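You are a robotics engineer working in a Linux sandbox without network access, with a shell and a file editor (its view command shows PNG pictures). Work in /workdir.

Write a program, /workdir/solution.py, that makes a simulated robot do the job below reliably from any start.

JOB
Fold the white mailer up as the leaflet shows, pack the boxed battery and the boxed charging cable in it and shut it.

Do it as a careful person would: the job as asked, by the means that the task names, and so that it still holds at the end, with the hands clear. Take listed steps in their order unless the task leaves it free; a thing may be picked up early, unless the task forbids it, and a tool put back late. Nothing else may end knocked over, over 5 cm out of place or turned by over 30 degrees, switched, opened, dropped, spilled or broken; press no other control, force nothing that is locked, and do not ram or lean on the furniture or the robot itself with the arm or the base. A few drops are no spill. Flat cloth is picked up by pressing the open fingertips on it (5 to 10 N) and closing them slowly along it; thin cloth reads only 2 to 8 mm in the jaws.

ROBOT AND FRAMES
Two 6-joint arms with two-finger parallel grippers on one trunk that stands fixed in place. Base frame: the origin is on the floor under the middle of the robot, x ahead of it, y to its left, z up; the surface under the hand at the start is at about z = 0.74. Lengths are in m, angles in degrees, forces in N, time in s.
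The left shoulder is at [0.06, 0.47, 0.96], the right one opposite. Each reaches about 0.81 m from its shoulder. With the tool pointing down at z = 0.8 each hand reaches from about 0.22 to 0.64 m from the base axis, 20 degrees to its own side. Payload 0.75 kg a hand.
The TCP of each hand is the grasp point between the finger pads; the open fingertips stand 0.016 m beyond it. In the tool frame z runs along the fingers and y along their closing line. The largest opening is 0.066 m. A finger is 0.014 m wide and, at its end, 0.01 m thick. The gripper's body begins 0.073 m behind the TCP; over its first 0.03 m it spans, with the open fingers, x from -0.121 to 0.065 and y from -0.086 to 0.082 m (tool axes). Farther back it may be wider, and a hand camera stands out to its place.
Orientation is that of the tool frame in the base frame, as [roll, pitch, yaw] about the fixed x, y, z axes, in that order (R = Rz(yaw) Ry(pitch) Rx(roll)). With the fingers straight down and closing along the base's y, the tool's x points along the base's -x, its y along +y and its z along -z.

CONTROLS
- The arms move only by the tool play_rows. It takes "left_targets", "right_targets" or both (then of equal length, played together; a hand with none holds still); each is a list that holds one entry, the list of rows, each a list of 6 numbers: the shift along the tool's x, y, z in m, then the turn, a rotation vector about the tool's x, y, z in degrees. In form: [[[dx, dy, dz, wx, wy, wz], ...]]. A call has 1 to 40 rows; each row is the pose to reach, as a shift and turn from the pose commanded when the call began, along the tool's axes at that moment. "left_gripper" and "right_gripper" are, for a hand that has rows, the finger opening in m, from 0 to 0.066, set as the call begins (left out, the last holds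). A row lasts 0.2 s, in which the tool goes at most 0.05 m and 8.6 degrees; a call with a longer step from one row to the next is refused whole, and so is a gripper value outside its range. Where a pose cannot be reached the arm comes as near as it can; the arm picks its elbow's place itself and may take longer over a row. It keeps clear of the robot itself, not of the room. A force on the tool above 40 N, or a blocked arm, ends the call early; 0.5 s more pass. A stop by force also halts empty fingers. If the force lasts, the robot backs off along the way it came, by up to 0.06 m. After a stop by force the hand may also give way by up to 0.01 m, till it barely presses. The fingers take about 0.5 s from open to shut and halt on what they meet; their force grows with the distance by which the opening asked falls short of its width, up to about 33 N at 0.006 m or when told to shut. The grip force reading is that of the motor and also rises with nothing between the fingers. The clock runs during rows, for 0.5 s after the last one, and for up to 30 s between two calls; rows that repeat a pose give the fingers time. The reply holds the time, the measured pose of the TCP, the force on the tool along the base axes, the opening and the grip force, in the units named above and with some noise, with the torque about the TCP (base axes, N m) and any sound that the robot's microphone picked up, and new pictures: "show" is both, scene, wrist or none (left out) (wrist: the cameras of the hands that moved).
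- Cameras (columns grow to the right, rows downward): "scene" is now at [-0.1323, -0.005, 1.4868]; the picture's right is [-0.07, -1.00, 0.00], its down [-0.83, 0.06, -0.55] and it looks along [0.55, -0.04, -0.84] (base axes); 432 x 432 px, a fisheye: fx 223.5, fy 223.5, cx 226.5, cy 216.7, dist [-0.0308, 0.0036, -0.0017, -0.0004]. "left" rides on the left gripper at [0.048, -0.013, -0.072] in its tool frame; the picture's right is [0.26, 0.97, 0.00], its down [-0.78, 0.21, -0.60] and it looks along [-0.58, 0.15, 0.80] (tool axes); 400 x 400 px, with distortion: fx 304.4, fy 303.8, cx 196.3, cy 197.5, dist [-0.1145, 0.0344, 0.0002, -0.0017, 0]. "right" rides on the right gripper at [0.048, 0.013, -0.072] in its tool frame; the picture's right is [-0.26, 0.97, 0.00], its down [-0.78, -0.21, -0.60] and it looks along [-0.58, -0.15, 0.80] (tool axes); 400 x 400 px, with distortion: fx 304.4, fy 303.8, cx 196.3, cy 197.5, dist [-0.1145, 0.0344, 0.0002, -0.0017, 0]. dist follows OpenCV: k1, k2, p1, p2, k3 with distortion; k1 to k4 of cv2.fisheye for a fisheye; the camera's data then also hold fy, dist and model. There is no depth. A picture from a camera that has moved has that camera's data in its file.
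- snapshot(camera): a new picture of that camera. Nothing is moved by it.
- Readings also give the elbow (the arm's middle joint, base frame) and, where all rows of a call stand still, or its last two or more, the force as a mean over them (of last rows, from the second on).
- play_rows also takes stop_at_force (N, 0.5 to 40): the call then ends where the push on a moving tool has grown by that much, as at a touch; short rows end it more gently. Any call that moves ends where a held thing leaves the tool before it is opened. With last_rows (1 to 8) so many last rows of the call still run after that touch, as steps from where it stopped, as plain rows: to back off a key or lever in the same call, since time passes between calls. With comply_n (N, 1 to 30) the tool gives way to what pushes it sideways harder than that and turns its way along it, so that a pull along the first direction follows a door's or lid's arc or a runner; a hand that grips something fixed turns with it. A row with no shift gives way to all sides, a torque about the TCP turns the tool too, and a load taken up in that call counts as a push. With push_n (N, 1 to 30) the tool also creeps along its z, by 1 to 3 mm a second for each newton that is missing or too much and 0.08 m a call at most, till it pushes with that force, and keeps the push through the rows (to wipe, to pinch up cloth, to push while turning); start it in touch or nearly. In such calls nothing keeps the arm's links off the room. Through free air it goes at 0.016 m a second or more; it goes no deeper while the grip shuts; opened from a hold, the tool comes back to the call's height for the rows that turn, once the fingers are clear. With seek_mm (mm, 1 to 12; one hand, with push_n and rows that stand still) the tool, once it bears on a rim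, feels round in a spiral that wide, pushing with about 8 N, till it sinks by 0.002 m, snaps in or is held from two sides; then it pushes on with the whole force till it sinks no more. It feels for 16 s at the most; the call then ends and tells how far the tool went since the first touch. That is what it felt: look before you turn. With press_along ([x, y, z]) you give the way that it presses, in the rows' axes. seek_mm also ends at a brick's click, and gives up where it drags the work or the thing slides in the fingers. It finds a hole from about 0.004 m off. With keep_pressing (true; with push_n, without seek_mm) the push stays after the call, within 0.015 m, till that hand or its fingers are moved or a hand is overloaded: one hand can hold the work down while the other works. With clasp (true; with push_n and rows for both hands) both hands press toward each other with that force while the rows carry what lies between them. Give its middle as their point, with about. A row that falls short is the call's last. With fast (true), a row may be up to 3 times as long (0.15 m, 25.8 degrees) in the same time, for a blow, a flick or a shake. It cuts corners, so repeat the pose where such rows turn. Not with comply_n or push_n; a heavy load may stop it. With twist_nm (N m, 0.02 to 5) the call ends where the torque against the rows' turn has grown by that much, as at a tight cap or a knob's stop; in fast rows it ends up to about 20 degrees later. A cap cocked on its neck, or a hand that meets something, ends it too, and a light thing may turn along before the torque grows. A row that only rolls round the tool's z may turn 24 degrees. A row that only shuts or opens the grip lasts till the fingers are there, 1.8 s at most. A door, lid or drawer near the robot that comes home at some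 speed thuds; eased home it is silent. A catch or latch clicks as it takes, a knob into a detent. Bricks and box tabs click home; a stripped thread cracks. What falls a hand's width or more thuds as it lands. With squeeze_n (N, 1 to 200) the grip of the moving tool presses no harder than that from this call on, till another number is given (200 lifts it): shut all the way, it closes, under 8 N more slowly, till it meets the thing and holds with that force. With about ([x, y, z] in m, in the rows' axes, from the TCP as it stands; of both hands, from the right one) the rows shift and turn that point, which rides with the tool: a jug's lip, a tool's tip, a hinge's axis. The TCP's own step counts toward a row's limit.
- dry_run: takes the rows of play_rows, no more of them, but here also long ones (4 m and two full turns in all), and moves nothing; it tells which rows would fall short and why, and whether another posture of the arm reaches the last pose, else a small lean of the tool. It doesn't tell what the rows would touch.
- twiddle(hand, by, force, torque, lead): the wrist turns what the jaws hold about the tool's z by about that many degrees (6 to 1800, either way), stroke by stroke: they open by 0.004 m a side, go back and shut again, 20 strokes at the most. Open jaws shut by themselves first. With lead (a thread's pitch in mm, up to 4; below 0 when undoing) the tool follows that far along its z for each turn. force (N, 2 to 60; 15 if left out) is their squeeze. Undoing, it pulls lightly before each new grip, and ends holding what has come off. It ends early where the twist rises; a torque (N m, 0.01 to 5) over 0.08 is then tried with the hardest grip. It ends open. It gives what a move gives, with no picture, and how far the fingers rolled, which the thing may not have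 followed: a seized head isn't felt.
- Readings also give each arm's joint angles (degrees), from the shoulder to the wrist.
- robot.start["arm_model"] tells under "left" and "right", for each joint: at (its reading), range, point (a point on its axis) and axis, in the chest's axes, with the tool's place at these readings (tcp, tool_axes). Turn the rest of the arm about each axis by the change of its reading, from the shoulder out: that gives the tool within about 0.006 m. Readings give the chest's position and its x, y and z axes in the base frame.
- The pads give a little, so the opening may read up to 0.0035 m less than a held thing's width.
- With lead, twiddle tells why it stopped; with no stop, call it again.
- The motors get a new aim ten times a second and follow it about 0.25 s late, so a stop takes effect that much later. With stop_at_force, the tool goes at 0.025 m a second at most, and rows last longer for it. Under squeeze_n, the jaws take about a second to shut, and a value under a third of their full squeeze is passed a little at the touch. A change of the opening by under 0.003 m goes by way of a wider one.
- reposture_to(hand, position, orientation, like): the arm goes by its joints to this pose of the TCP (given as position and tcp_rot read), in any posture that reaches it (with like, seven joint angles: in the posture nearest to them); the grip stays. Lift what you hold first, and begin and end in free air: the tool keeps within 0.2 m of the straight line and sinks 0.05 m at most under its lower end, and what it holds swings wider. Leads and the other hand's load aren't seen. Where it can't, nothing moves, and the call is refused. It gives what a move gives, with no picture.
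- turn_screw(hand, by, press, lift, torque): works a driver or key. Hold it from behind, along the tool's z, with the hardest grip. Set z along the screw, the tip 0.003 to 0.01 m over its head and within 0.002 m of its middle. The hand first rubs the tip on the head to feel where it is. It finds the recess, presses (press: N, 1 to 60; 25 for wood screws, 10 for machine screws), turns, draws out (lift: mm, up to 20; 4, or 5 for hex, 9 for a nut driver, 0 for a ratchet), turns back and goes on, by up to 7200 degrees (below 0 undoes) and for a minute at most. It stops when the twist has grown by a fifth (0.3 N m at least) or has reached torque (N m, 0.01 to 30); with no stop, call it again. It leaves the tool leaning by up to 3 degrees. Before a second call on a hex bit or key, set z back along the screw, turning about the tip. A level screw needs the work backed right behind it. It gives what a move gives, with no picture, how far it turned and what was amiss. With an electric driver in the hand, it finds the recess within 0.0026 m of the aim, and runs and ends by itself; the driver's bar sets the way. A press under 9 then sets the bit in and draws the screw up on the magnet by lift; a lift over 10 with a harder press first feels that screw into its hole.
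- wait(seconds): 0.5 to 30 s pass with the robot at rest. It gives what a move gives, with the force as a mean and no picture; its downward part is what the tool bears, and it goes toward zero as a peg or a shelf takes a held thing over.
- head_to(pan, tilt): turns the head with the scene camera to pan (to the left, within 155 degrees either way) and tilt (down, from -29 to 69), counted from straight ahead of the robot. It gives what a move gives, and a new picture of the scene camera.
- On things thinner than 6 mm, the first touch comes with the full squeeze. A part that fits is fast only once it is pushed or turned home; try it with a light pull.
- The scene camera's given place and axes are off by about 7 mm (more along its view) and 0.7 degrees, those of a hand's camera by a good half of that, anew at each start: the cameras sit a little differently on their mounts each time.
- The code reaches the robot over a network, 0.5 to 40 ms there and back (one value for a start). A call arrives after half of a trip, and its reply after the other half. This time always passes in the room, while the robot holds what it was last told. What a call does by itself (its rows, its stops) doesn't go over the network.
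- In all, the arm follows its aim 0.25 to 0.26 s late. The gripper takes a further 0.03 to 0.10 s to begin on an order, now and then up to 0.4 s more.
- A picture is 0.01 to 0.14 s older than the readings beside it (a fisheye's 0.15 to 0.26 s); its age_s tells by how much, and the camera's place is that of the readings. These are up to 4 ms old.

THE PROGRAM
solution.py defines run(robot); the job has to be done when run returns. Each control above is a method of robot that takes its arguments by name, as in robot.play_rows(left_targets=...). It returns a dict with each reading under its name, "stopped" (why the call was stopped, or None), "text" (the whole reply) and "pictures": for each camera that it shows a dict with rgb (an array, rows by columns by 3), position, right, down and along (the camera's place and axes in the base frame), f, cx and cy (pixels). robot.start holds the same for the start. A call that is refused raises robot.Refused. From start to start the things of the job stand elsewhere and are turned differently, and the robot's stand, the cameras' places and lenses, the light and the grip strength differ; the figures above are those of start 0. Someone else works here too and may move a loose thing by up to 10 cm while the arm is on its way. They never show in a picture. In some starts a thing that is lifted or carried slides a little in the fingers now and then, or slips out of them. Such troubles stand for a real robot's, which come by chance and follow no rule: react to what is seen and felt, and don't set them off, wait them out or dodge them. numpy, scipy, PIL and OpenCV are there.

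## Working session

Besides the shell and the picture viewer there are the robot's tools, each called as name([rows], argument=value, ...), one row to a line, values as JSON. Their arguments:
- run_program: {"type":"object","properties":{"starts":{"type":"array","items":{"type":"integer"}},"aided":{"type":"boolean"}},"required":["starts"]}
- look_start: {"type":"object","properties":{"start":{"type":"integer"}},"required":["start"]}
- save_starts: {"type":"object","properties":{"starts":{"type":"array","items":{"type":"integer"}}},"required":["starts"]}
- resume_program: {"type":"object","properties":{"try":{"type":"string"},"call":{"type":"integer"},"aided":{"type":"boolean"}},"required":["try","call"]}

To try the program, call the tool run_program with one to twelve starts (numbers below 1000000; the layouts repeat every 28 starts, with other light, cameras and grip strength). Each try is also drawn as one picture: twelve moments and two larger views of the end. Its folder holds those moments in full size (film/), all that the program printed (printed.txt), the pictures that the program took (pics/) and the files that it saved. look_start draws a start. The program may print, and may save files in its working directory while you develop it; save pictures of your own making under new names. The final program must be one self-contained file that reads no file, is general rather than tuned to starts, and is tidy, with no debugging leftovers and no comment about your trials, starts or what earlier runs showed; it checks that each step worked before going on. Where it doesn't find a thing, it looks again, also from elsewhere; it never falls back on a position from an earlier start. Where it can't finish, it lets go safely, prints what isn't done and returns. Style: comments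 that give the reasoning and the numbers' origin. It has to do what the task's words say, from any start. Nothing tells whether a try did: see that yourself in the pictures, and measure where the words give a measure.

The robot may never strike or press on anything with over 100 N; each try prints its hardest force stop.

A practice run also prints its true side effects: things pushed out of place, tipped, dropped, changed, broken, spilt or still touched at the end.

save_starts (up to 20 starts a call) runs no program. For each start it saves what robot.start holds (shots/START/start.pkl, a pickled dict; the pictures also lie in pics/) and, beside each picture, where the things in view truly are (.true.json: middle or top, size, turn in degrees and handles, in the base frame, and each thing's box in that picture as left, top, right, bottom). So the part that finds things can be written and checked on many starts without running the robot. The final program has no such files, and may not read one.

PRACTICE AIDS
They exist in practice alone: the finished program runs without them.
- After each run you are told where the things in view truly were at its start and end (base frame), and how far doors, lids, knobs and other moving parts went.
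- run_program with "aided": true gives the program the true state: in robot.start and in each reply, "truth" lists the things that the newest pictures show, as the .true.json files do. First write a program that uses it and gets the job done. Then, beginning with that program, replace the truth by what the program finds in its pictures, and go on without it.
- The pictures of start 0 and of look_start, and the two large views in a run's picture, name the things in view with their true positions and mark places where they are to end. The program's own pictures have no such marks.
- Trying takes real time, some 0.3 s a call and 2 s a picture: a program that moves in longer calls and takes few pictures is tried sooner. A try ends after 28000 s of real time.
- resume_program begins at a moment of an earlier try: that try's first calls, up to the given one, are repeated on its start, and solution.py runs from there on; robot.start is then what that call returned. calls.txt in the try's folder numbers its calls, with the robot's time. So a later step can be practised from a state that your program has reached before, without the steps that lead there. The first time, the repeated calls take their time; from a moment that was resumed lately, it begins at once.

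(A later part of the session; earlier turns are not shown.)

```bash
cd /workdir; ls; wc -l n/*.py; cat b.sh last.sh
```

```text
__pycache__
b.sh
design.py
last.sh
lg.py
mont.py
n
pics
runs
shots
solution.py
src
start0
tmp
   68 n/dev.py
   11 n/e1.py
   18 n/e10.py
   39 n/e2.py
   19 n/e3.py
   16 n/e4.py
   28 n/e5.py
   25 n/e6.py
   19 n/e7.py
   18 n/e8.py
    4 n/e9.py
  249 n/eye.py
  180 n/eye_old.py
   46 n/fold.py
  247 n/geo.py
   93 n/job.py
  169 n/rig.py
  133 n/steps.py
 1382 total
#!/bin/bash
cd /workdir; cat n/geo.py n/rig.py n/eye.py n/job.py n/fold.py n/dev.py "$@" > solution.py; python3 -m py_compile solution.py
#!/bin/bash
cd /workdir; d=$(ls -d runs/* | tail -1); echo $d; tail -${2:-80} $d/out.txt | cut -c1-260; tail -8 $d/printed.txt | cut -c1-300
n=$(ls $d/pics/*.png 2>/dev/null| grep -v "/000_" | grep -E "${1:-left|right}" | wc -l)
[ $n -gt 0 ] && python3 mont.py ${3:-5} ${4:-320} $(ls $d/pics/*.png | grep -v "/000_" | grep -E "${1:-left|right}" | tail -${5:-15})
```

```bash
cd /workdir; cat n/geo.py n/rig.py
```

```text
import re
from collections import namedtuple

import cv2
import numpy as np
from scipy.optimize import least_squares
from scipy.sparse.csgraph import dijkstra
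from scipy.spatial import ConvexHull
from scipy.spatial.transform import Rotation

LEFT, RIGHT = -1, 1
HANDS = (LEFT, RIGHT)
NAME = {LEFT: 'left', RIGHT: 'right'}
TABLE = 740.0
X, Y, Z = np.eye(3)


def sin(a):
    return np.sin(np.radians(a))


def cos(a):
    return np.cos(np.radians(a))


def unit(v):
    return np.asarray(v, float) / np.linalg.norm(v)


def turn(vector):
    """Rotation matrix of a rotation vector in degrees."""
    return cv2.Rodrigues(np.radians(np.asarray(vector, float)))[0]


def turn_of(R):
    return np.degrees(Rotation.from_matrix(R).as_rotvec())


def pose(p=(0, 0, 0), R=np.eye(3)):
    T = np.eye(4)
    T[:3, :3], T[:3, 3] = R, p
    return T


def inv(T):
    return pose(-T[:3, :3].T @ T[:3, 3], T[:3, :3].T)


def apply(T, P):
    return np.asarray(P, float) @ T[:3, :3].T + T[:3, 3]


def twist(x):
    return pose(x[:3], turn(x[3:]))


def between(A, B, t):
    return pose(A[:3, 3] + (B[:3, 3] - A[:3, 3]) * t, A[:3, :3] @ turn(turn_of(A[:3, :3].T @ B[:3, :3]) * t))


def gap(A, B):
    c = (np.trace(A[:3, :3].T @ B[:3, :3]) - 1) / 2
    return np.linalg.norm(A[:3, 3] - B[:3, 3]), np.degrees(np.arccos(np.clip(c, -1, 1)))


def shifted(T, d):
    return pose(T[:3, 3] + d, T[:3, :3])


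def wrap(a, period=360):
    return (a + period / 2) % period - period / 2


# ---------------------------------------------------------------- arms
UPPER_ARM, FOREARM, HAND, TCP = np.array([60., 0, 300]), 300., 216., pose([0, 0, -16])
DOWN = np.diag([-1., 1, -1])


def shoulder(h):
    return np.array([60., -470 * h, 960])


def links(h, q):
    R = turn(Z * h * q[0]) @ turn(Y * q[1])
    elbow = shoulder(h) + R @ UPPER_ARM
    R = R @ turn(Y * q[2])
    wrist = elbow + R[:, 2] * FOREARM
    R = R @ turn(Z * h * q[3]) @ turn(Y * q[4]) @ turn(Z * h * q[5])
    return elbow, wrist, pose(wrist + R[:, 2] * HAND, R)


def fk(h, q):
    return links(h, q)[2]


def ik(h, T):
    w = T[:3, 3] - T[:3, 2] * HAND - shoulder(h)
    upper, kink = np.linalg.norm(UPPER_ARM), np.arctan2(UPPER_ARM[0], UPPER_ARM[2])
    bend = np.arccos(np.clip((w @ w - upper ** 2 - FOREARM ** 2) / (2 * upper * FOREARM), -1, 1))
    waist = np.degrees(np.arctan2(w[1], w[0]))
    lift = np.degrees(np.arctan2(np.hypot(w[0], w[1]), w[2]) - kink
                      - np.arctan2(FOREARM * np.sin(bend), upper + FOREARM * np.cos(bend)))
    elbow = np.degrees(bend + kink)
    M = (turn(Z * waist) @ turn(Y * (lift + elbow))).T @ T[:3, :3]
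    roll, pitch, spin = np.degrees([np.arctan2(M[1, 2], M[0, 2]), np.arccos(np.clip(M[2, 2], -1, 1)),
                                    np.arctan2(M[2, 1], -M[2, 0])])
    return np.array([h * waist, lift, elbow, h * roll, pitch, h * spin])


def joint_room(q):
    """Degrees left to the nearest joint limit, to the stretched elbow and to the straight wrist."""
    return min(68 - q[1], q[2] - 18, 165 - q[2], 165 - abs(q[3]), q[4] - 12, 123 - q[4], 172 - abs(q[5]))


def tilt(h, side, back, spin):
    """Orientation of hand h in the mailer's frame, the left one being the right one's mirror image.
    Upright, its bulky camera housing points to azimuth spin (0: own side, 90: lid); then the
    hand leans by `side` degrees to its own side and by `back` degrees toward the lid."""
    return turn([-back, h * side, 0]) @ turn(Z * (spin if h == RIGHT else 180 - spin)) @ DOWN


class Solid:
    """A convex part of the gripper."""

    def __init__(self, corners):
        self.corners = np.array(corners, float)
        self.planes = np.unique(ConvexHull(self.corners).equations.round(6), axis=0)

    @classmethod
    def block(cls, xs, ys, depths):
        return cls([(x, y, -d) for x in xs for y in ys for d in depths])

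    def distance(self, P):
        return (P @ self.planes[:, :3].T + self.planes[:, 3]).max(1)


def finger_solid(sections):
    return Solid([(s * half, y, -depth) for depth, half, thick in sections for s in (-1, 1) for y in (0, thick)])


FINGERTIP = Solid.block((-7, 7), (0, 10), (0, 20))
FINGER = finger_solid([(20, 12, 10), (64, 28, 29), (86, 28, 38)])
BODY = [Solid.block((-30, 30), (-84, 84), (88, 119)),
        Solid.block((-121, 0), (-23, 23), (97, 152)),
        Solid.block((0, 65), (-27, 27), (77, 110)),
        Solid.block((-33, 33), (-40, 40), (119, 240))]


def hand_distance(T, opening, P):
    """Distances of the points P from the fingertips, the rest of the fingers and the body of a hand at T."""
    L = apply(inv(T), P)
    F = np.c_[L[:, 0], abs(L[:, 1]) - opening / 2, L[:, 2]]
    return FINGERTIP.distance(F), FINGER.distance(F), np.min([b.distance(L) for b in BODY], 0)


def solid_points(solid):
    c = solid.corners
    pairs = [(a, b) for i, a in enumerate(c) for b in c[:i]]
    return np.unique(np.round([a + (b - a) * t for a, b in pairs for t in (0, .25, .5, .75, 1)]), axis=0)


FINGER_POINTS = np.r_[FINGERTIP.corners, solid_points(FINGER)[::3], FINGER.corners]
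BODY_POINTS = np.concatenate([solid_points(b) for b in BODY])


def hand_points(T, opening):
    F = FINGER_POINTS + Y * opening / 2
    return apply(T, np.r_[F, F * [1, -1, 1]]), apply(T, BODY_POINTS)


# ---------------------------------------------------------------- mailer
CARD = 1.8


def mirrored(half):
    return half + [(-x, y) for x, y in half[::-1]]


def make_panels():
    """name: (parent, point on the hinge, direction away from the hinge, outline in the flat blank)"""
    panels = {
        'floor': (None, (0, 0), (0, 1), mirrored([(90.7, -53.6), (90.7, 53.6)])),
        'front': ('floor', (0, -53.6), (0, -1),
                  mirrored([(4, -101.4), (9.5, -106), (11, -111.6), (88.4, -111.6), (88.4, -53.6)])),
        'back': ('floor', (0, 53.6), (0, 1), mirrored([(88.4, 53.6), (88.4, 111.6)])),
        'lid': ('back', (0, 111.6), (0, 1), mirrored([(82.3, 111.6), (82.3, 215.5)])),
        'tuck': ('lid', (0, 215.5), (0, 1),
                 mirrored([(79.3, 215.5), (79.3, 248.5), (77.8, 256), (73.5, 262.7), (67, 267), (59.3, 268.5)]))}
    ear = [(88.4, 55.6), (137, 58.5), (137, 94.8), (112.5, 108.8), (88.4, 110.3)]
    for s in HANDS:
        for name, parent, x0, outline in (
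                ('front ear', 'front', 88.4, [(x, -y) for x, y in ear]),
                ('back ear', 'back', 88.4, ear),
                ('wing', 'lid', 82.3, [(82.3, 113), (100, 119.5), (108, 126), (117, 136.5), (131.3, 158),
                                       (131.3, 195), (82.3, 212.5)]),
                ('outer', 'floor', 90.7, [(90.7, -54.8), (148.8, -54.8), (148.8, 54.8), (90.7, 54.8)]),
                ('top', ('outer', s), 148.8, [(148.8, -51.8), (153.6, -51.8), (153.6, 51.8), (148.8, 51.8)]),
                ('inner', ('top', s), 153.6, [(x, y) for y, x in mirrored(
                    [(51.8, 153.6), (48.8, 210), (38, 210), (38, 211.5), (19, 211.5), (19, 210)])])):
            panels[name, s] = (parent, (s * x0, 0), (s, 0), [(s * x, y) for x, y in outline])
    return {name: (parent, np.r_[at, CARD / 2], np.r_[away, 0.], np.array([(x, y, CARD / 2) for x, y in outline]))
            for name, (parent, at, away, outline) in panels.items()}


def spread(outline, step):
    """Points along an outline and on a grid inside it."""
    rim = [a + (b - a) * t for a, b in zip(outline, np.roll(outline, -1, 0))
           for t in np.linspace(0, 1, int(np.linalg.norm(b - a) / step * 1.5) + 1, endpoint=False)]
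    low, high = outline.min(0), outline.max(0)
    grid = [(x, y, low[2]) for x in np.arange(low[0] + step, high[0], step) for y in np.arange(low[1] + step, high[1], step)
            if cv2.pointPolygonTest(outline[:, :2].astype(np.float32), (x, y), False) > 0]
    return np.array(rim + grid)


PANELS = make_panels()
PANEL_POINTS = {name: spread(panel[3], 11) for name, panel in PANELS.items()}


def frames(folds):
    """Where each panel of the flat blank has gone at these fold angles."""
    out = {}
    for name, (parent, at, away, _) in PANELS.items():
        R = turn(np.cross(away, Z) * folds.get(name, 0))
        out[name] = out[parent] @ pose(at - R @ at, R) if parent else np.eye(4)
    return out


def mailer_pose(place):
    return pose([place[0], place[1], TABLE], turn(Z * place[2]))


def on_panel(folds, name, x, y):
    """A point of a panel's outside, given in the flat blank, and the panel's inward normal."""
    T = frames(folds)[name]
    return apply(T, [x, y, 0]), T[:3, 2]


def tip_reach(R, direction, opening=0):
    """How far the fingertips stand out from their middle in a direction."""
    d = R.T @ direction
    return 7 * abs(d[0]) + (10 + opening / 2) * abs(d[1])


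def pushing(folds, name, x, y, R):
    """Pose in which the shut fingertips touch a panel's outside about this point."""
    p, n = on_panel(folds, name, x, y)
    return pose(p - n * tip_reach(R, n), R)


# ---------------------------------------------------------------- motion
class Failed(Exception):
    """A step did not work out."""


STIFFNESS = np.radians([80, 130, 220, 20, 50, 10]) * 1000
PARK = {h: pose([300, -400 * h, 985], DOWN) for h in HANDS}
WIDEST = 66


def droop(h, q):
    """How far each joint sags under the arm's weight and how far its friction holds it back, in degrees."""
    upper, fore = sin(q[1] + 11.3), sin(q[1] + q[2])
    hand = fore * cos(q[4]) + cos(q[1] + q[2]) * sin(q[4]) * cos(q[3])
    sag = np.array([0, 1.03 * upper + .8 * fore + .17 * hand, .37 * fore, -.48 * fore * sin(q[4]) * sin(q[3]), 0, 0])
    return sag, np.array([.15, .58, .33, .12, .26, .2]) + [0, .41, .3, .26, 0, 0] * abs(sag)


def jacobian(h, q):
    tip = fk(h, q)[:3, 3]
    return np.array([fk(h, q + 0.01 * e)[:3, 3] - tip for e in np.eye(6)]).T / np.radians(0.01)


class Arm:
    def __init__(self, h):
        self.h = h
        self.zero, self.mount = np.zeros(6), np.zeros(6)
        self.opening = WIDEST

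    def adopt(self, command, q):
        self.command, self.q, self.pulled, self.force = command, q, q, np.zeros(3)
        sag, friction = droop(self.h, q)
        self.lag = np.clip((ik(self.h, command) + sag - q) / friction, -1, 1)

    def aim(self):
        return fk(self.h, self.q + self.zero)

    def joints(self, T):
        q = ik(self.h, T) - self.zero
        if joint_room(q) < 0:
            raise Failed(f'the {NAME[self.h]} hand cannot reach a pose {q.round()}')
        return q

    def command_for(self, q, force):
        pulled = q + (jacobian(self.h, q).T @ force / STIFFNESS if force.any() else 0)
        self.lag = np.clip(self.lag + (pulled - self.pulled) / 0.1, -1, 1)
        self.q, self.pulled, self.force = q, pulled, force
        sag, friction = droop(self.h, q)
        return fk(self.h, pulled - sag + friction * self.lag)


class Rig:
    def __init__(self, robot):
        self.robot, self.last = robot, robot.start
        self.arm = {h: Arm(h) for h in HANDS}
        self.heard = ''

    def call(self, name, **args):
        reply = getattr(self.robot, name)(**args)
        note_call(self, name, reply)
        if 'left_position' in reply:
            self.last = reply
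        self.heard += reply['text']
        return reply

    def read_pose(self, h):
        R = Rotation.from_euler('xyz', self.last[NAME[h] + '_tcp_rot'], degrees=True).as_matrix()
        return pose(np.array(self.last[NAME[h] + '_position']) * 1000, R) @ inv(TCP)

    def read_joints(self, h):
        return ik(h, self.read_pose(h))

    def tip(self, h):
        return fk(h, self.read_joints(h) + self.arm[h].zero)

    def width(self, h):
        return self.last[NAME[h] + '_gripper_width'] * 1000

    def reposture(self, h, T):
        tcp = T @ TCP
        self.call('reposture_to', hand=NAME[h], position=(tcp[:3, 3] / 1000).tolist(), like=list(self.last[NAME[h] + '_joint angles']),
                  orientation=Rotation.from_matrix(tcp[:3, :3]).as_euler('xyz', degrees=True).tolist())
        self.arm[h].adopt(T, self.read_joints(h))

    def play(self, paths, rest=1, grip=None, **options):
        """paths: for each hand a list of (joints, force), one entry per row."""
        count, first = max(map(len, paths.values())) + rest, 0
        check_hands(self, paths, grip)
        while first < count:
            args, last = dict(options), min(count, first + 40)
            states = {h: [dict(vars(self.arm[h]))] for h in HANDS}
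            for h, path in paths.items():
                arm = self.arm[h]
                origin, rows = inv(arm.command @ TCP), []
                for i in range(first, last):
                    T = arm.command_for(*path[min(i, len(path) - 1)])
                    shift, angle = gap(arm.command @ TCP, T @ TCP)
                    arm.command = between(arm.command, T, 1 / max(1, shift / 46, angle / 8.3))
                    step = origin @ arm.command @ TCP
                    rows.append(np.r_[step[:3, 3] / 1000, turn_of(step[:3, :3])].tolist())
                    states[h].append(dict(vars(arm)))
                args[NAME[h] + '_targets'] = [rows]
                if grip and h in grip and first == 0:
                    args[NAME[h] + '_gripper'] = grip[h] / 1000
            reply = self.call('play_rows', **args)
            if reply['stopped']:
                row = re.search(r'row (\d+)', reply['stopped'])
                row, harmless = int(row[1]) if row else last - first, 'left the tool' in reply['stopped']
                for h in HANDS:
                    state = states[h][int(np.clip(row if harmless else row - 4, 0, len(states[h]) - 1))]
                    say('before',h,self.tip(h)[:3,3])
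                    self.reposture(h, state['command'])
                    say('after',h,self.tip(h)[:3,3])
                    vars(self.arm[h]).update(state)
                last = first + row
            for h in grip or ():
                self.arm[h].opening = grip[h]
            if reply['stopped'] and not harmless:
                raise Failed(reply['stopped'])
            first = last
        return reply

    def move(self, targets, step=12, push=None, **options):
        """Straight lines through the poses given for each hand, `step` mm a row."""
        targets = {h: [T] if np.ndim(T) == 2 else T for h, T in targets.items()}
        at = {h: self.arm[h].aim() for h in targets}
        force = {h: np.array((push or {}).get(h, self.arm[h].force), float) for h in targets}
        paths = {h: [] for h in targets}
        for k in range(max(map(len, targets.values()))):
            to = {h: poses[min(k, len(poses) - 1)] for h, poses in targets.items()}
            shift, angle = np.max([gap(at[h], to[h]) for h in targets], 0)
            rows = int(np.ceil(max(shift / step, angle / 5.5, 0.5) - 0.01))
            for h in targets:
                paths[h] += [(self.arm[h].joints(between(at[h], to[h], (i + 1) / rows)), force[h]) for i in range(rows)]
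            at = to
        return self.play(paths, **options)

    def swing(self, routes, **options):
        """Through the joint positions given for each hand, evenly in the joints."""
        paths = {}
        for h, route in routes.items():
            paths[h] = []
            for a, b in zip([self.arm[h].q] + route, route):
                poses = [fk(h, q) for q in np.linspace(a, b, 11)]
                shift, angle = 10 * np.max([gap(A, B) for A, B in zip(poses, poses[1:])], 0)
                rows = int(max(shift / 35, angle / 7)) + 1
                paths[h] += [(a + (b - a) * min(1, (i + 1) / (rows + 0.3)), np.zeros(3)) for i in range(rows + 1)]
        reply = self.play(paths, **options)
        for h in routes:
            arm = self.arm[h]
            shift, angle = gap(self.tip(h), arm.aim())
            if shift > 4 or angle > 2:
                say('RESYNC', h, shift, angle)
                q = arm.q
                self.reposture(h, arm.command)
                reply = self.play({h: [(q, np.zeros(3))]}, **options)
        return reply

    def press(self, h, force):
        arm = self.arm[h]
        return self.play({h: [(arm.q, f) for f in np.linspace(arm.force, force, 5)[1:]]}, rest=0)

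    def grip(self, openings, rest=4, **options):
        return self.play({h: [(self.arm[h].q, self.arm[h].force)] for h in openings}, rest, openings, **options)

    def wait(self, seconds):
        return self.call('wait', seconds=seconds)
```

```bash
cd /workdir; cat n/eye.py; echo -------; cat n/job.py
```

```text
# ---------------------------------------------------------------- cameras
def camera_in_hand(h):
    return TCP @ pose([48, 13 * h, -72], turn(Z * (90 + 14.8 * h)) @ turn(X * -36.55))


def hand_camera(h, q, zero, mount):
    return fk(h, q + zero) @ camera_in_hand(h) @ twist(mount)


def looking(h, eye, at, spin):
    """Pose of the hand that puts its camera at eye, with the point `at` in the picture's free upper part."""
    along = unit(np.array(at) - eye)
    right = unit(np.cross(along, [0.01, 0.02, 1]))
    R = np.c_[right, np.cross(along, right), along] @ turn(Z * spin) @ turn(X * -7)
    return pose(eye, R) @ inv(camera_in_hand(h))


class View:
    """A picture and the pose of the camera that took it."""

    def __init__(self, picture, camera=None):
        self.rgb = picture['rgb'].astype(np.float32)
        self.smooth = cv2.GaussianBlur(self.rgb, (0, 0), 0.8) + 1
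        self.K = np.array([[picture['f'], 0, picture['cx']], [0, picture['fy'], picture['cy']], [0, 0, 1]])
        self.dist, self.fisheye = np.array(picture['dist'], float), picture['model'] == 'fisheye'
        if camera is None:
            u, _, v = np.linalg.svd(np.c_[picture['right'], picture['down'], picture['along']])
            camera = pose(np.array(picture['position']) * 1000, u @ v)
        self.camera = camera

    def project(self, P, camera=None):
        x, y, z = np.moveaxis(apply(inv(self.camera if camera is None else camera), P), -1, 0)
        k = self.dist
        if self.fisheye:
            r = np.hypot(x, y) + 1e-9
            t = np.arctan2(r, z)
            scale = t * np.polyval(np.r_[k[3::-1], 1], t * t) / r
            u, v = x * scale, y * scale
        else:
            a, b = x / np.maximum(z, 0.1), y / np.maximum(z, 0.1)
            r2 = np.minimum(a * a + b * b, 2)
            scale = np.polyval([k[4], k[1], k[0], 1], r2)
            u = a * scale + 2 * k[2] * a * b + k[3] * (r2 + 2 * a * a)
            v = b * scale + 2 * k[3] * a * b + k[2] * (r2 + 2 * b * b)
        return np.stack([u, v], -1) * np.diag(self.K)[:2] + self.K[:2, 2]

    def from_above(self, xs, ys, z):
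        gx, gy = np.meshgrid(xs, ys, indexing='ij')
        return sample(self.rgb, self.project(np.stack([gx, gy, np.full(gx.shape, z)], -1)))


def sample(image, uv):
    uv = np.asarray(uv, np.float32)
    grid = uv if uv.ndim == 3 else uv[None]
    return cv2.remap(image, grid[..., 0], grid[..., 1], cv2.INTER_LINEAR).reshape(uv.shape[:-1] + image.shape[2:])


def rim_of(outline, step):
    return np.array([a + (b - a) * t for a, b in zip(outline, np.roll(outline, -1, 0))
                     for t in np.linspace(0, 1, int(np.linalg.norm(b - a) / step) + 1, endpoint=False)])


PANEL_RIMS = {name: rim_of(panel[3], 5) for name, panel in PANELS.items()}


def mailer_faces(view, T, folds):
    """The rim of each panel's face toward the camera."""
    faces = []
    for name, F in frames(folds).items():
        side = np.sign(apply(inv(T @ F), view.camera[:3, 3])[2])
        faces.append(apply(T @ F, PANEL_RIMS[name] + side * CARD / 2 * Z))
    return faces


def cover(view, faces, scale=1):
    mask = np.zeros(np.array(view.rgb.shape[:2]) * scale, np.uint8)
    for face in faces:
        cv2.fillPoly(mask, [np.round(((view.project(face) + 0.5) * scale - 0.5) * 16).astype(np.int32)], 1, shift=4)
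    return mask


def silhouette(view, faces):
    """Which of the faces' rim points lie on the silhouette, and the outward normals there."""
    normals, straight = [], []
    for face in faces:
        uv = view.project(face)
        ahead, behind = np.roll(face, -1, 0) - face, face - np.roll(face, 1, 0)
        straight.append(np.linalg.norm(ahead - behind, axis=1) < 0.01)
        along = np.roll(uv, -1, 0) - np.roll(uv, 1, 0)
        sense = np.sign(cv2.contourArea(uv.astype(np.float32), True))
        normals.append(sense * along[:, ::-1] * [1, -1] / (np.linalg.norm(along, axis=1)[:, None] + 1e-9))
    P, normal, mask = np.concatenate(faces), np.concatenate(normals), cover(view, faces, 3)
    uv = view.project(P)
    inner, near, far = (sample(mask, (uv + normal * d + 0.5) * 3 - 0.5) for d in (-3, 0.9, 4))
    seen = (uv > 4).all(1) & (uv < len(view.rgb) - 5).all(1) & (apply(inv(view.camera), P)[:, 2] > 30)
    keep = np.flatnonzero(np.concatenate(straight) & seen & (inner > near + far))
    return keep, normal[keep]


def trace(colour, uv, normal, reach):
    """How far along each normal the thing's colour ends; nan where it does not."""
    s = np.arange(-reach - 3, reach + 3.1, 0.5)
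    score, inside, outside = np.moveaxis(sample(colour, uv[:, None] + normal[:, None] * s[:, None]), -1, 0)
    drop = score[:, 4:-8] - score[:, 8:-4]
    peak = (drop >= np.roll(drop, 1, 1)) & (drop >= np.roll(drop, -1, 1)) & (inside[:, :-12] > 0.5) & (outside[:, 12:] > 0.5)
    peak[:, [0, -1]] = False
    i, k = np.arange(len(uv)), np.clip((drop * peak).argmax(1), 1, drop.shape[1] - 2)
    a, b, c = drop[i, k - 1], drop[i, k], drop[i, k + 1]
    return np.where(peak[i, k] & (b > 4), s[k + 6] + 0.25 * (a - c) / np.minimum(a - 2 * b + c, -1e-6), np.nan)


Fit = namedtuple('Fit', 'x doubt share index edge normal')


def fit_outline(view, colour, model, spread, reaches):
    """Finds the parameters x for which the faces model(x) show the silhouette in the picture."""
    spread = np.array(spread, float)
    x = np.zeros(len(spread))
    for reach in reaches:
        faces = model(x)
        index, normal = silhouette(view, faces)
        if len(index) < 8:
            return None
        uv = view.project(np.concatenate(faces)[index])
        offset = trace(colour, uv, normal, reach)
        found = ~np.isnan(offset)
        expected = (found | (sample(colour, uv - 3 * normal)[:, 1:].sum(1) * sample(colour, uv + 3 * normal)[:, 1:].sum(1) > 0.5)).sum()
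        index, normal, uv, offset = index[found], normal[found], uv[found], offset[found]
        if len(index) < 8:
            return None
        slope = np.array([((view.project(np.concatenate(model(x + 0.01 * e))[index]) - uv) * normal).sum(1) * 100
                          for e in np.eye(len(x))]).T
        step, prior = np.zeros(len(x)), (2.5 / spread) ** 2
        for scale in np.geomspace(reach, reach / 5, 8):
            weight = 1 / (1 + ((offset - slope @ step) / scale) ** 2)
            stiffness = slope.T * weight @ slope + np.diag(prior)
            step = np.linalg.solve(stiffness, slope.T * weight @ offset - prior * x)
        x = x + step
    good = abs(offset - slope @ step) < 1.5
    return Fit(x, 2.5 * np.sqrt(np.diag(np.linalg.inv(stiffness))), good.sum() / expected,
               index[good], (uv + normal * offset[:, None])[good], normal[good])


def card_colour(view, faces):
    """Per pixel: a score that is positive on card and negative on wood, whether it is card, whether it is wood."""
    red, _, blue = np.moveaxis(view.smooth, -1, 0)
    mask = cover(view, faces)
    around = cv2.dilate(mask, np.ones((41, 41))) > 0
    lit = red > 0.42 * np.percentile(red[around], 80)
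    wood, card = np.percentile((blue / red)[around & lit], [12, 80])
    score = blue - (wood + card) / 2 * red
    return np.dstack([score, lit & (score > 0) & (blue / red < card + 0.2), lit & (score < 0)]).astype(np.float32)


def best_match(scores, cell, corner, kernels_at, yaws):
    best = (-np.inf, None)
    for yaw in yaws:
        match = sum(cv2.filter2D(np.float32(score), -1, np.float32(kernel), borderType=cv2.BORDER_CONSTANT)
                    for score, kernel in zip(scores, kernels_at(yaw)))
        i, j = np.unravel_index(match.argmax(), match.shape)
        if match[i, j] > best[0]:
            best = (match[i, j], np.array([corner[0] + i * cell, corner[1] + j * cell, yaw], float))
    return best


def stencil(outlines, yaw, cell, size):
    shape = np.zeros((2 * size + 1, 2 * size + 1), np.uint8)
    for outline in outlines:
        corners = apply(pose(R=turn(Z * yaw)), outline)[:, 1::-1] / cell + size
        cv2.fillPoly(shape, [np.round(corners * 16).astype(np.int32)], 1, shift=4)
    return shape


def find_blank(view):
    cell = 4
    xs, ys = np.arange(0, 850, cell), np.arange(-550, 550, cell)
    image = view.from_above(xs, ys, TABLE)
    blueness = image[..., 2] / (image[..., 0] + 1)
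    middle = np.outer((xs > 250) & (xs < 550), abs(ys) < 350)
    lit = image[..., 0] > 0.55 * np.percentile(image[middle][:, 0], 70)
    wood, white = np.percentile(blueness[middle & lit], [25, 85])
    score = np.clip((blueness - (wood + white) / 2) / (white - wood) * 3, -1, 1) * lit * (blueness < white + 0.2)

    def kernel(yaw):
        shape = stencil([panel[3] for panel in PANELS.values()], yaw, cell, 78)
        around, rim = cv2.dilate(shape, np.ones((11, 11))) - shape, shape - cv2.erode(shape, np.ones((11, 11)))
        return [(rim / rim.sum() + 0.5 * shape / shape.sum() - 1.5 * around / around.sum()) / 3]
    return best_match([score], cell, (xs[0], ys[0]), kernel, range(-180, 180, 3))


class Item:
    def __init__(self, name, size, side):
        self.name, self.size, self.side, self.place = name, np.array(size, float), side, None
        w, l, t = self.size * [0.5, 0.5, 1]
        self.corners = np.array([(x, y, z) for z in (0, t) for x, y in ((-w, -l), (w, -l), (w, l), (-w, l))])
        self.rims = [rim_of(self.corners[list(face)], 3) for face in
                     ((0, 1, 2, 3), (4, 5, 6, 7), (0, 1, 5, 4), (1, 2, 6, 5), (2, 3, 7, 6), (3, 0, 4, 7))]

    def faces(self, T):
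        return [apply(T, rim) for rim in self.rims]

    def colour(self, view):
        red, green, blue = np.moveaxis(view.smooth, -1, 0)
        if self.name == 'battery':
            score = green - np.maximum(1.08 * red, 1.05 * blue)
        else:
            score = 0.6 * red - np.maximum(green, 1.2 * blue)
        lit = view.smooth.max(2) > 0.25 * np.percentile(red, 80)
        return np.dstack([score, lit & (score > 0.04 * (red + green)), lit & (score < 0)]).astype(np.float32)

    def find(self, view, xs, ys):
        cell = xs[1] - xs[0]
        image = view.from_above(xs, ys, TABLE + self.size[2] / 2)
        red, green, blue = np.moveaxis(image + 8, -1, 0)
        if self.name == 'battery':
            score = np.clip((green / np.maximum(red, blue) - 0.95) / 0.25, 0, 1)
        else:
            score = np.clip((0.72 - np.maximum(green, blue) / red) / 0.14, 0, 1)
        bluish = np.clip((blue / red - 1.1) / 0.2, 0, 1) * (blue > green)
        size = int(66 / cell)

        def kernel(yaw):
            label, box, margin, around = (stencil([self.corners[:4] * scale], yaw, cell, size)
                                          for scale in ([0.6, 0.25, 0], [1, 1, 0], [1.15, 1.1, 0], [1.55, 1.35, 0]))
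            ink, beside = (box - label) / (box - label).sum(), (around - margin) / (around - margin).sum()
            return ink - 0.6 * label / label.sum() - beside, -beside
        return best_match([score, bluish], cell, (xs[0], ys[0]), kernel, range(0, 180, 6))


def survey_postures(h, place, count=6):
    rng, options = np.random.default_rng(3), []
    for _ in range(20000):
        at = apply(mailer_pose(place), [rng.uniform(-30, 100) * h, rng.uniform(-20, 120), 0])
        eye = at + rng.uniform([-150, -170, 200], [150, 170, 330])
        T = looking(h, eye, at, rng.uniform(0, 360))
        q = ik(h, T)
        if joint_room(q) > 6 and T[2, 3] > 850 and T[2, 2] < -0.55 and 250 < T[0, 3] < 500 and abs(q[3]) < 60 and eye[0] > 220:
            options.append(q)
        if len(options) == 60:
            break
    options, chosen = np.array(options), options[:1]
    while len(chosen) < count:
        apart = np.min([np.linalg.norm((options - q) * [3, 2, 2, 2, 2, 1], axis=1) for q in chosen], 0)
        chosen.append(options[apart.argmax()])
    return sorted(chosen, key=lambda q: q[5])


-------


# ---------------------------------------------------------------- the job
class Job:
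    def __init__(self, robot):
        self.rig = Rig(robot)
        self.folds = {}

    def world(self, T):
        return mailer_pose(self.place) @ np.array(T)

    def where(self, h):
        return inv(mailer_pose(self.place)) @ self.rig.tip(h)

    def aim(self, h):
        return inv(mailer_pose(self.place)) @ self.rig.arm[h].aim()

    def move(self, targets, **options):
        return self.rig.move({h: self.world(T) for h, T in targets.items()}, **options)

    def clearance(self, h, q, opening, cloud):
        T = fk(h, q + self.rig.arm[h].zero)
        fingers, body = hand_points(T, opening)
        P = np.r_[fingers, body]
        other = np.concatenate(hand_points(self.rig.arm[-h].aim(), self.rig.arm[-h].opening))
        return min(np.min(hand_distance(T, opening, cloud)), np.min(hand_distance(T, opening, other)) - 3,
                   fingers[:, 2].min() - TABLE, body[:, 2].min() - TABLE - 10,
                   np.maximum(P[:, 0] - 172, P[:, 2] - 826).min() + 8,
                   (630 + 0.3 * np.clip(P[:, 2] - TABLE, 0, None) - P[:, 0]).min(), 10 * joint_room(q) + 20)

    def travel(self, h, T, opening=None, **options):
        """Through free air to a pose in the base frame."""
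        arm, F = self.rig.arm[h], frames(self.folds)
        opening = arm.opening if opening is None else opening
        cloud = np.concatenate([apply(mailer_pose(self.place) @ F[name], P) for name, P in PANEL_POINTS.items()])
        if opening < arm.opening:
            self.rig.grip({h: opening}, rest=1)
        start, goal = arm.q, arm.joints(T)
        ends = [self.clearance(h, q, arm.opening, cloud) for q in (start, goal)]

        def free(a, b):
            for q in np.linspace(a, b, int(abs(b - a).max() / 3) + 3)[1:]:
                tip = fk(h, q)
                need = min(25, *(room - 3 + 0.15 * gap(tip, fk(h, end))[0] for room, end in zip(ends, (start, goal))))
                if self.clearance(h, q, arm.opening, cloud) < need:
                    return False
            return True

        def backed(T):
            poses = [shifted(T, d * way) for d in (40, 90, 150) for way in (-T[:3, 2], Z, unit(Z - h * Y), -h * Y)]
            return [q for q in (ik(h, P) - arm.zero for P in poses) if joint_room(q) > 0]
        nodes = np.array([start, goal] + backed(arm.aim()) + backed(T)
                         + [ik(h, PARK[h]) * [1, 1, 1, 1, 1, 0] + [0, 0, 0, 0, 0, a] for a in (-140, -45, 50, 140)])
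        cost, checked = abs((nodes[:, None] - nodes) * [3, 3, 3, 1, 1, 0.7]).max(2) + 10, set()
        while True:
            length, before = dijkstra(cost, indices=0, return_predecessors=True)
            if np.isinf(length[1]):
                raise Failed(f'no free way for the {NAME[h]} hand')
            route = [1]
            while route[0]:
                route.insert(0, before[route[0]])
            for a, b in zip(route, route[1:]):
                if (a, b) not in checked and not free(nodes[a], nodes[b]):
                    cost[a, b] = cost[b, a] = np.inf
                    break
                checked.add((a, b))
            else:
                break
        reply = self.rig.swing({h: list(nodes[route[1:]])}, **options)
        if opening > arm.opening:
            self.rig.grip({h: opening}, rest=1)
        return reply

    def approach(self, h, T, opening, way=Z * 25):
        self.travel(h, self.world(shifted(T, way)), opening)

    def hold(self, h, x, y, lean, opening=0, force=12):
        R = tilt(h, *lean)
        T = pose([h * x, y, CARD + tip_reach(R, Z, opening)], R)
        self.approach(h, T, opening)
        self.move({h: [shifted(T, Z * 8), shifted(T, Z * 3), T]}, step=8, rest=0)
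        self.rig.press(h, -force * Z)

    def let_go(self, h, way=Z * 25):
        self.rig.press(h, 0 * Z)
        self.move({h: shifted(self.aim(h), way)})

    def set_up(self):
        for h in HANDS:
            self.rig.reposture(h, PARK[h])
        view = View(self.rig.call('head_to', pan=0, tilt=56)['pictures']['scene'])
        score, self.place = find_blank(view)
        self.place = calibrate(self.rig, self.place)
```

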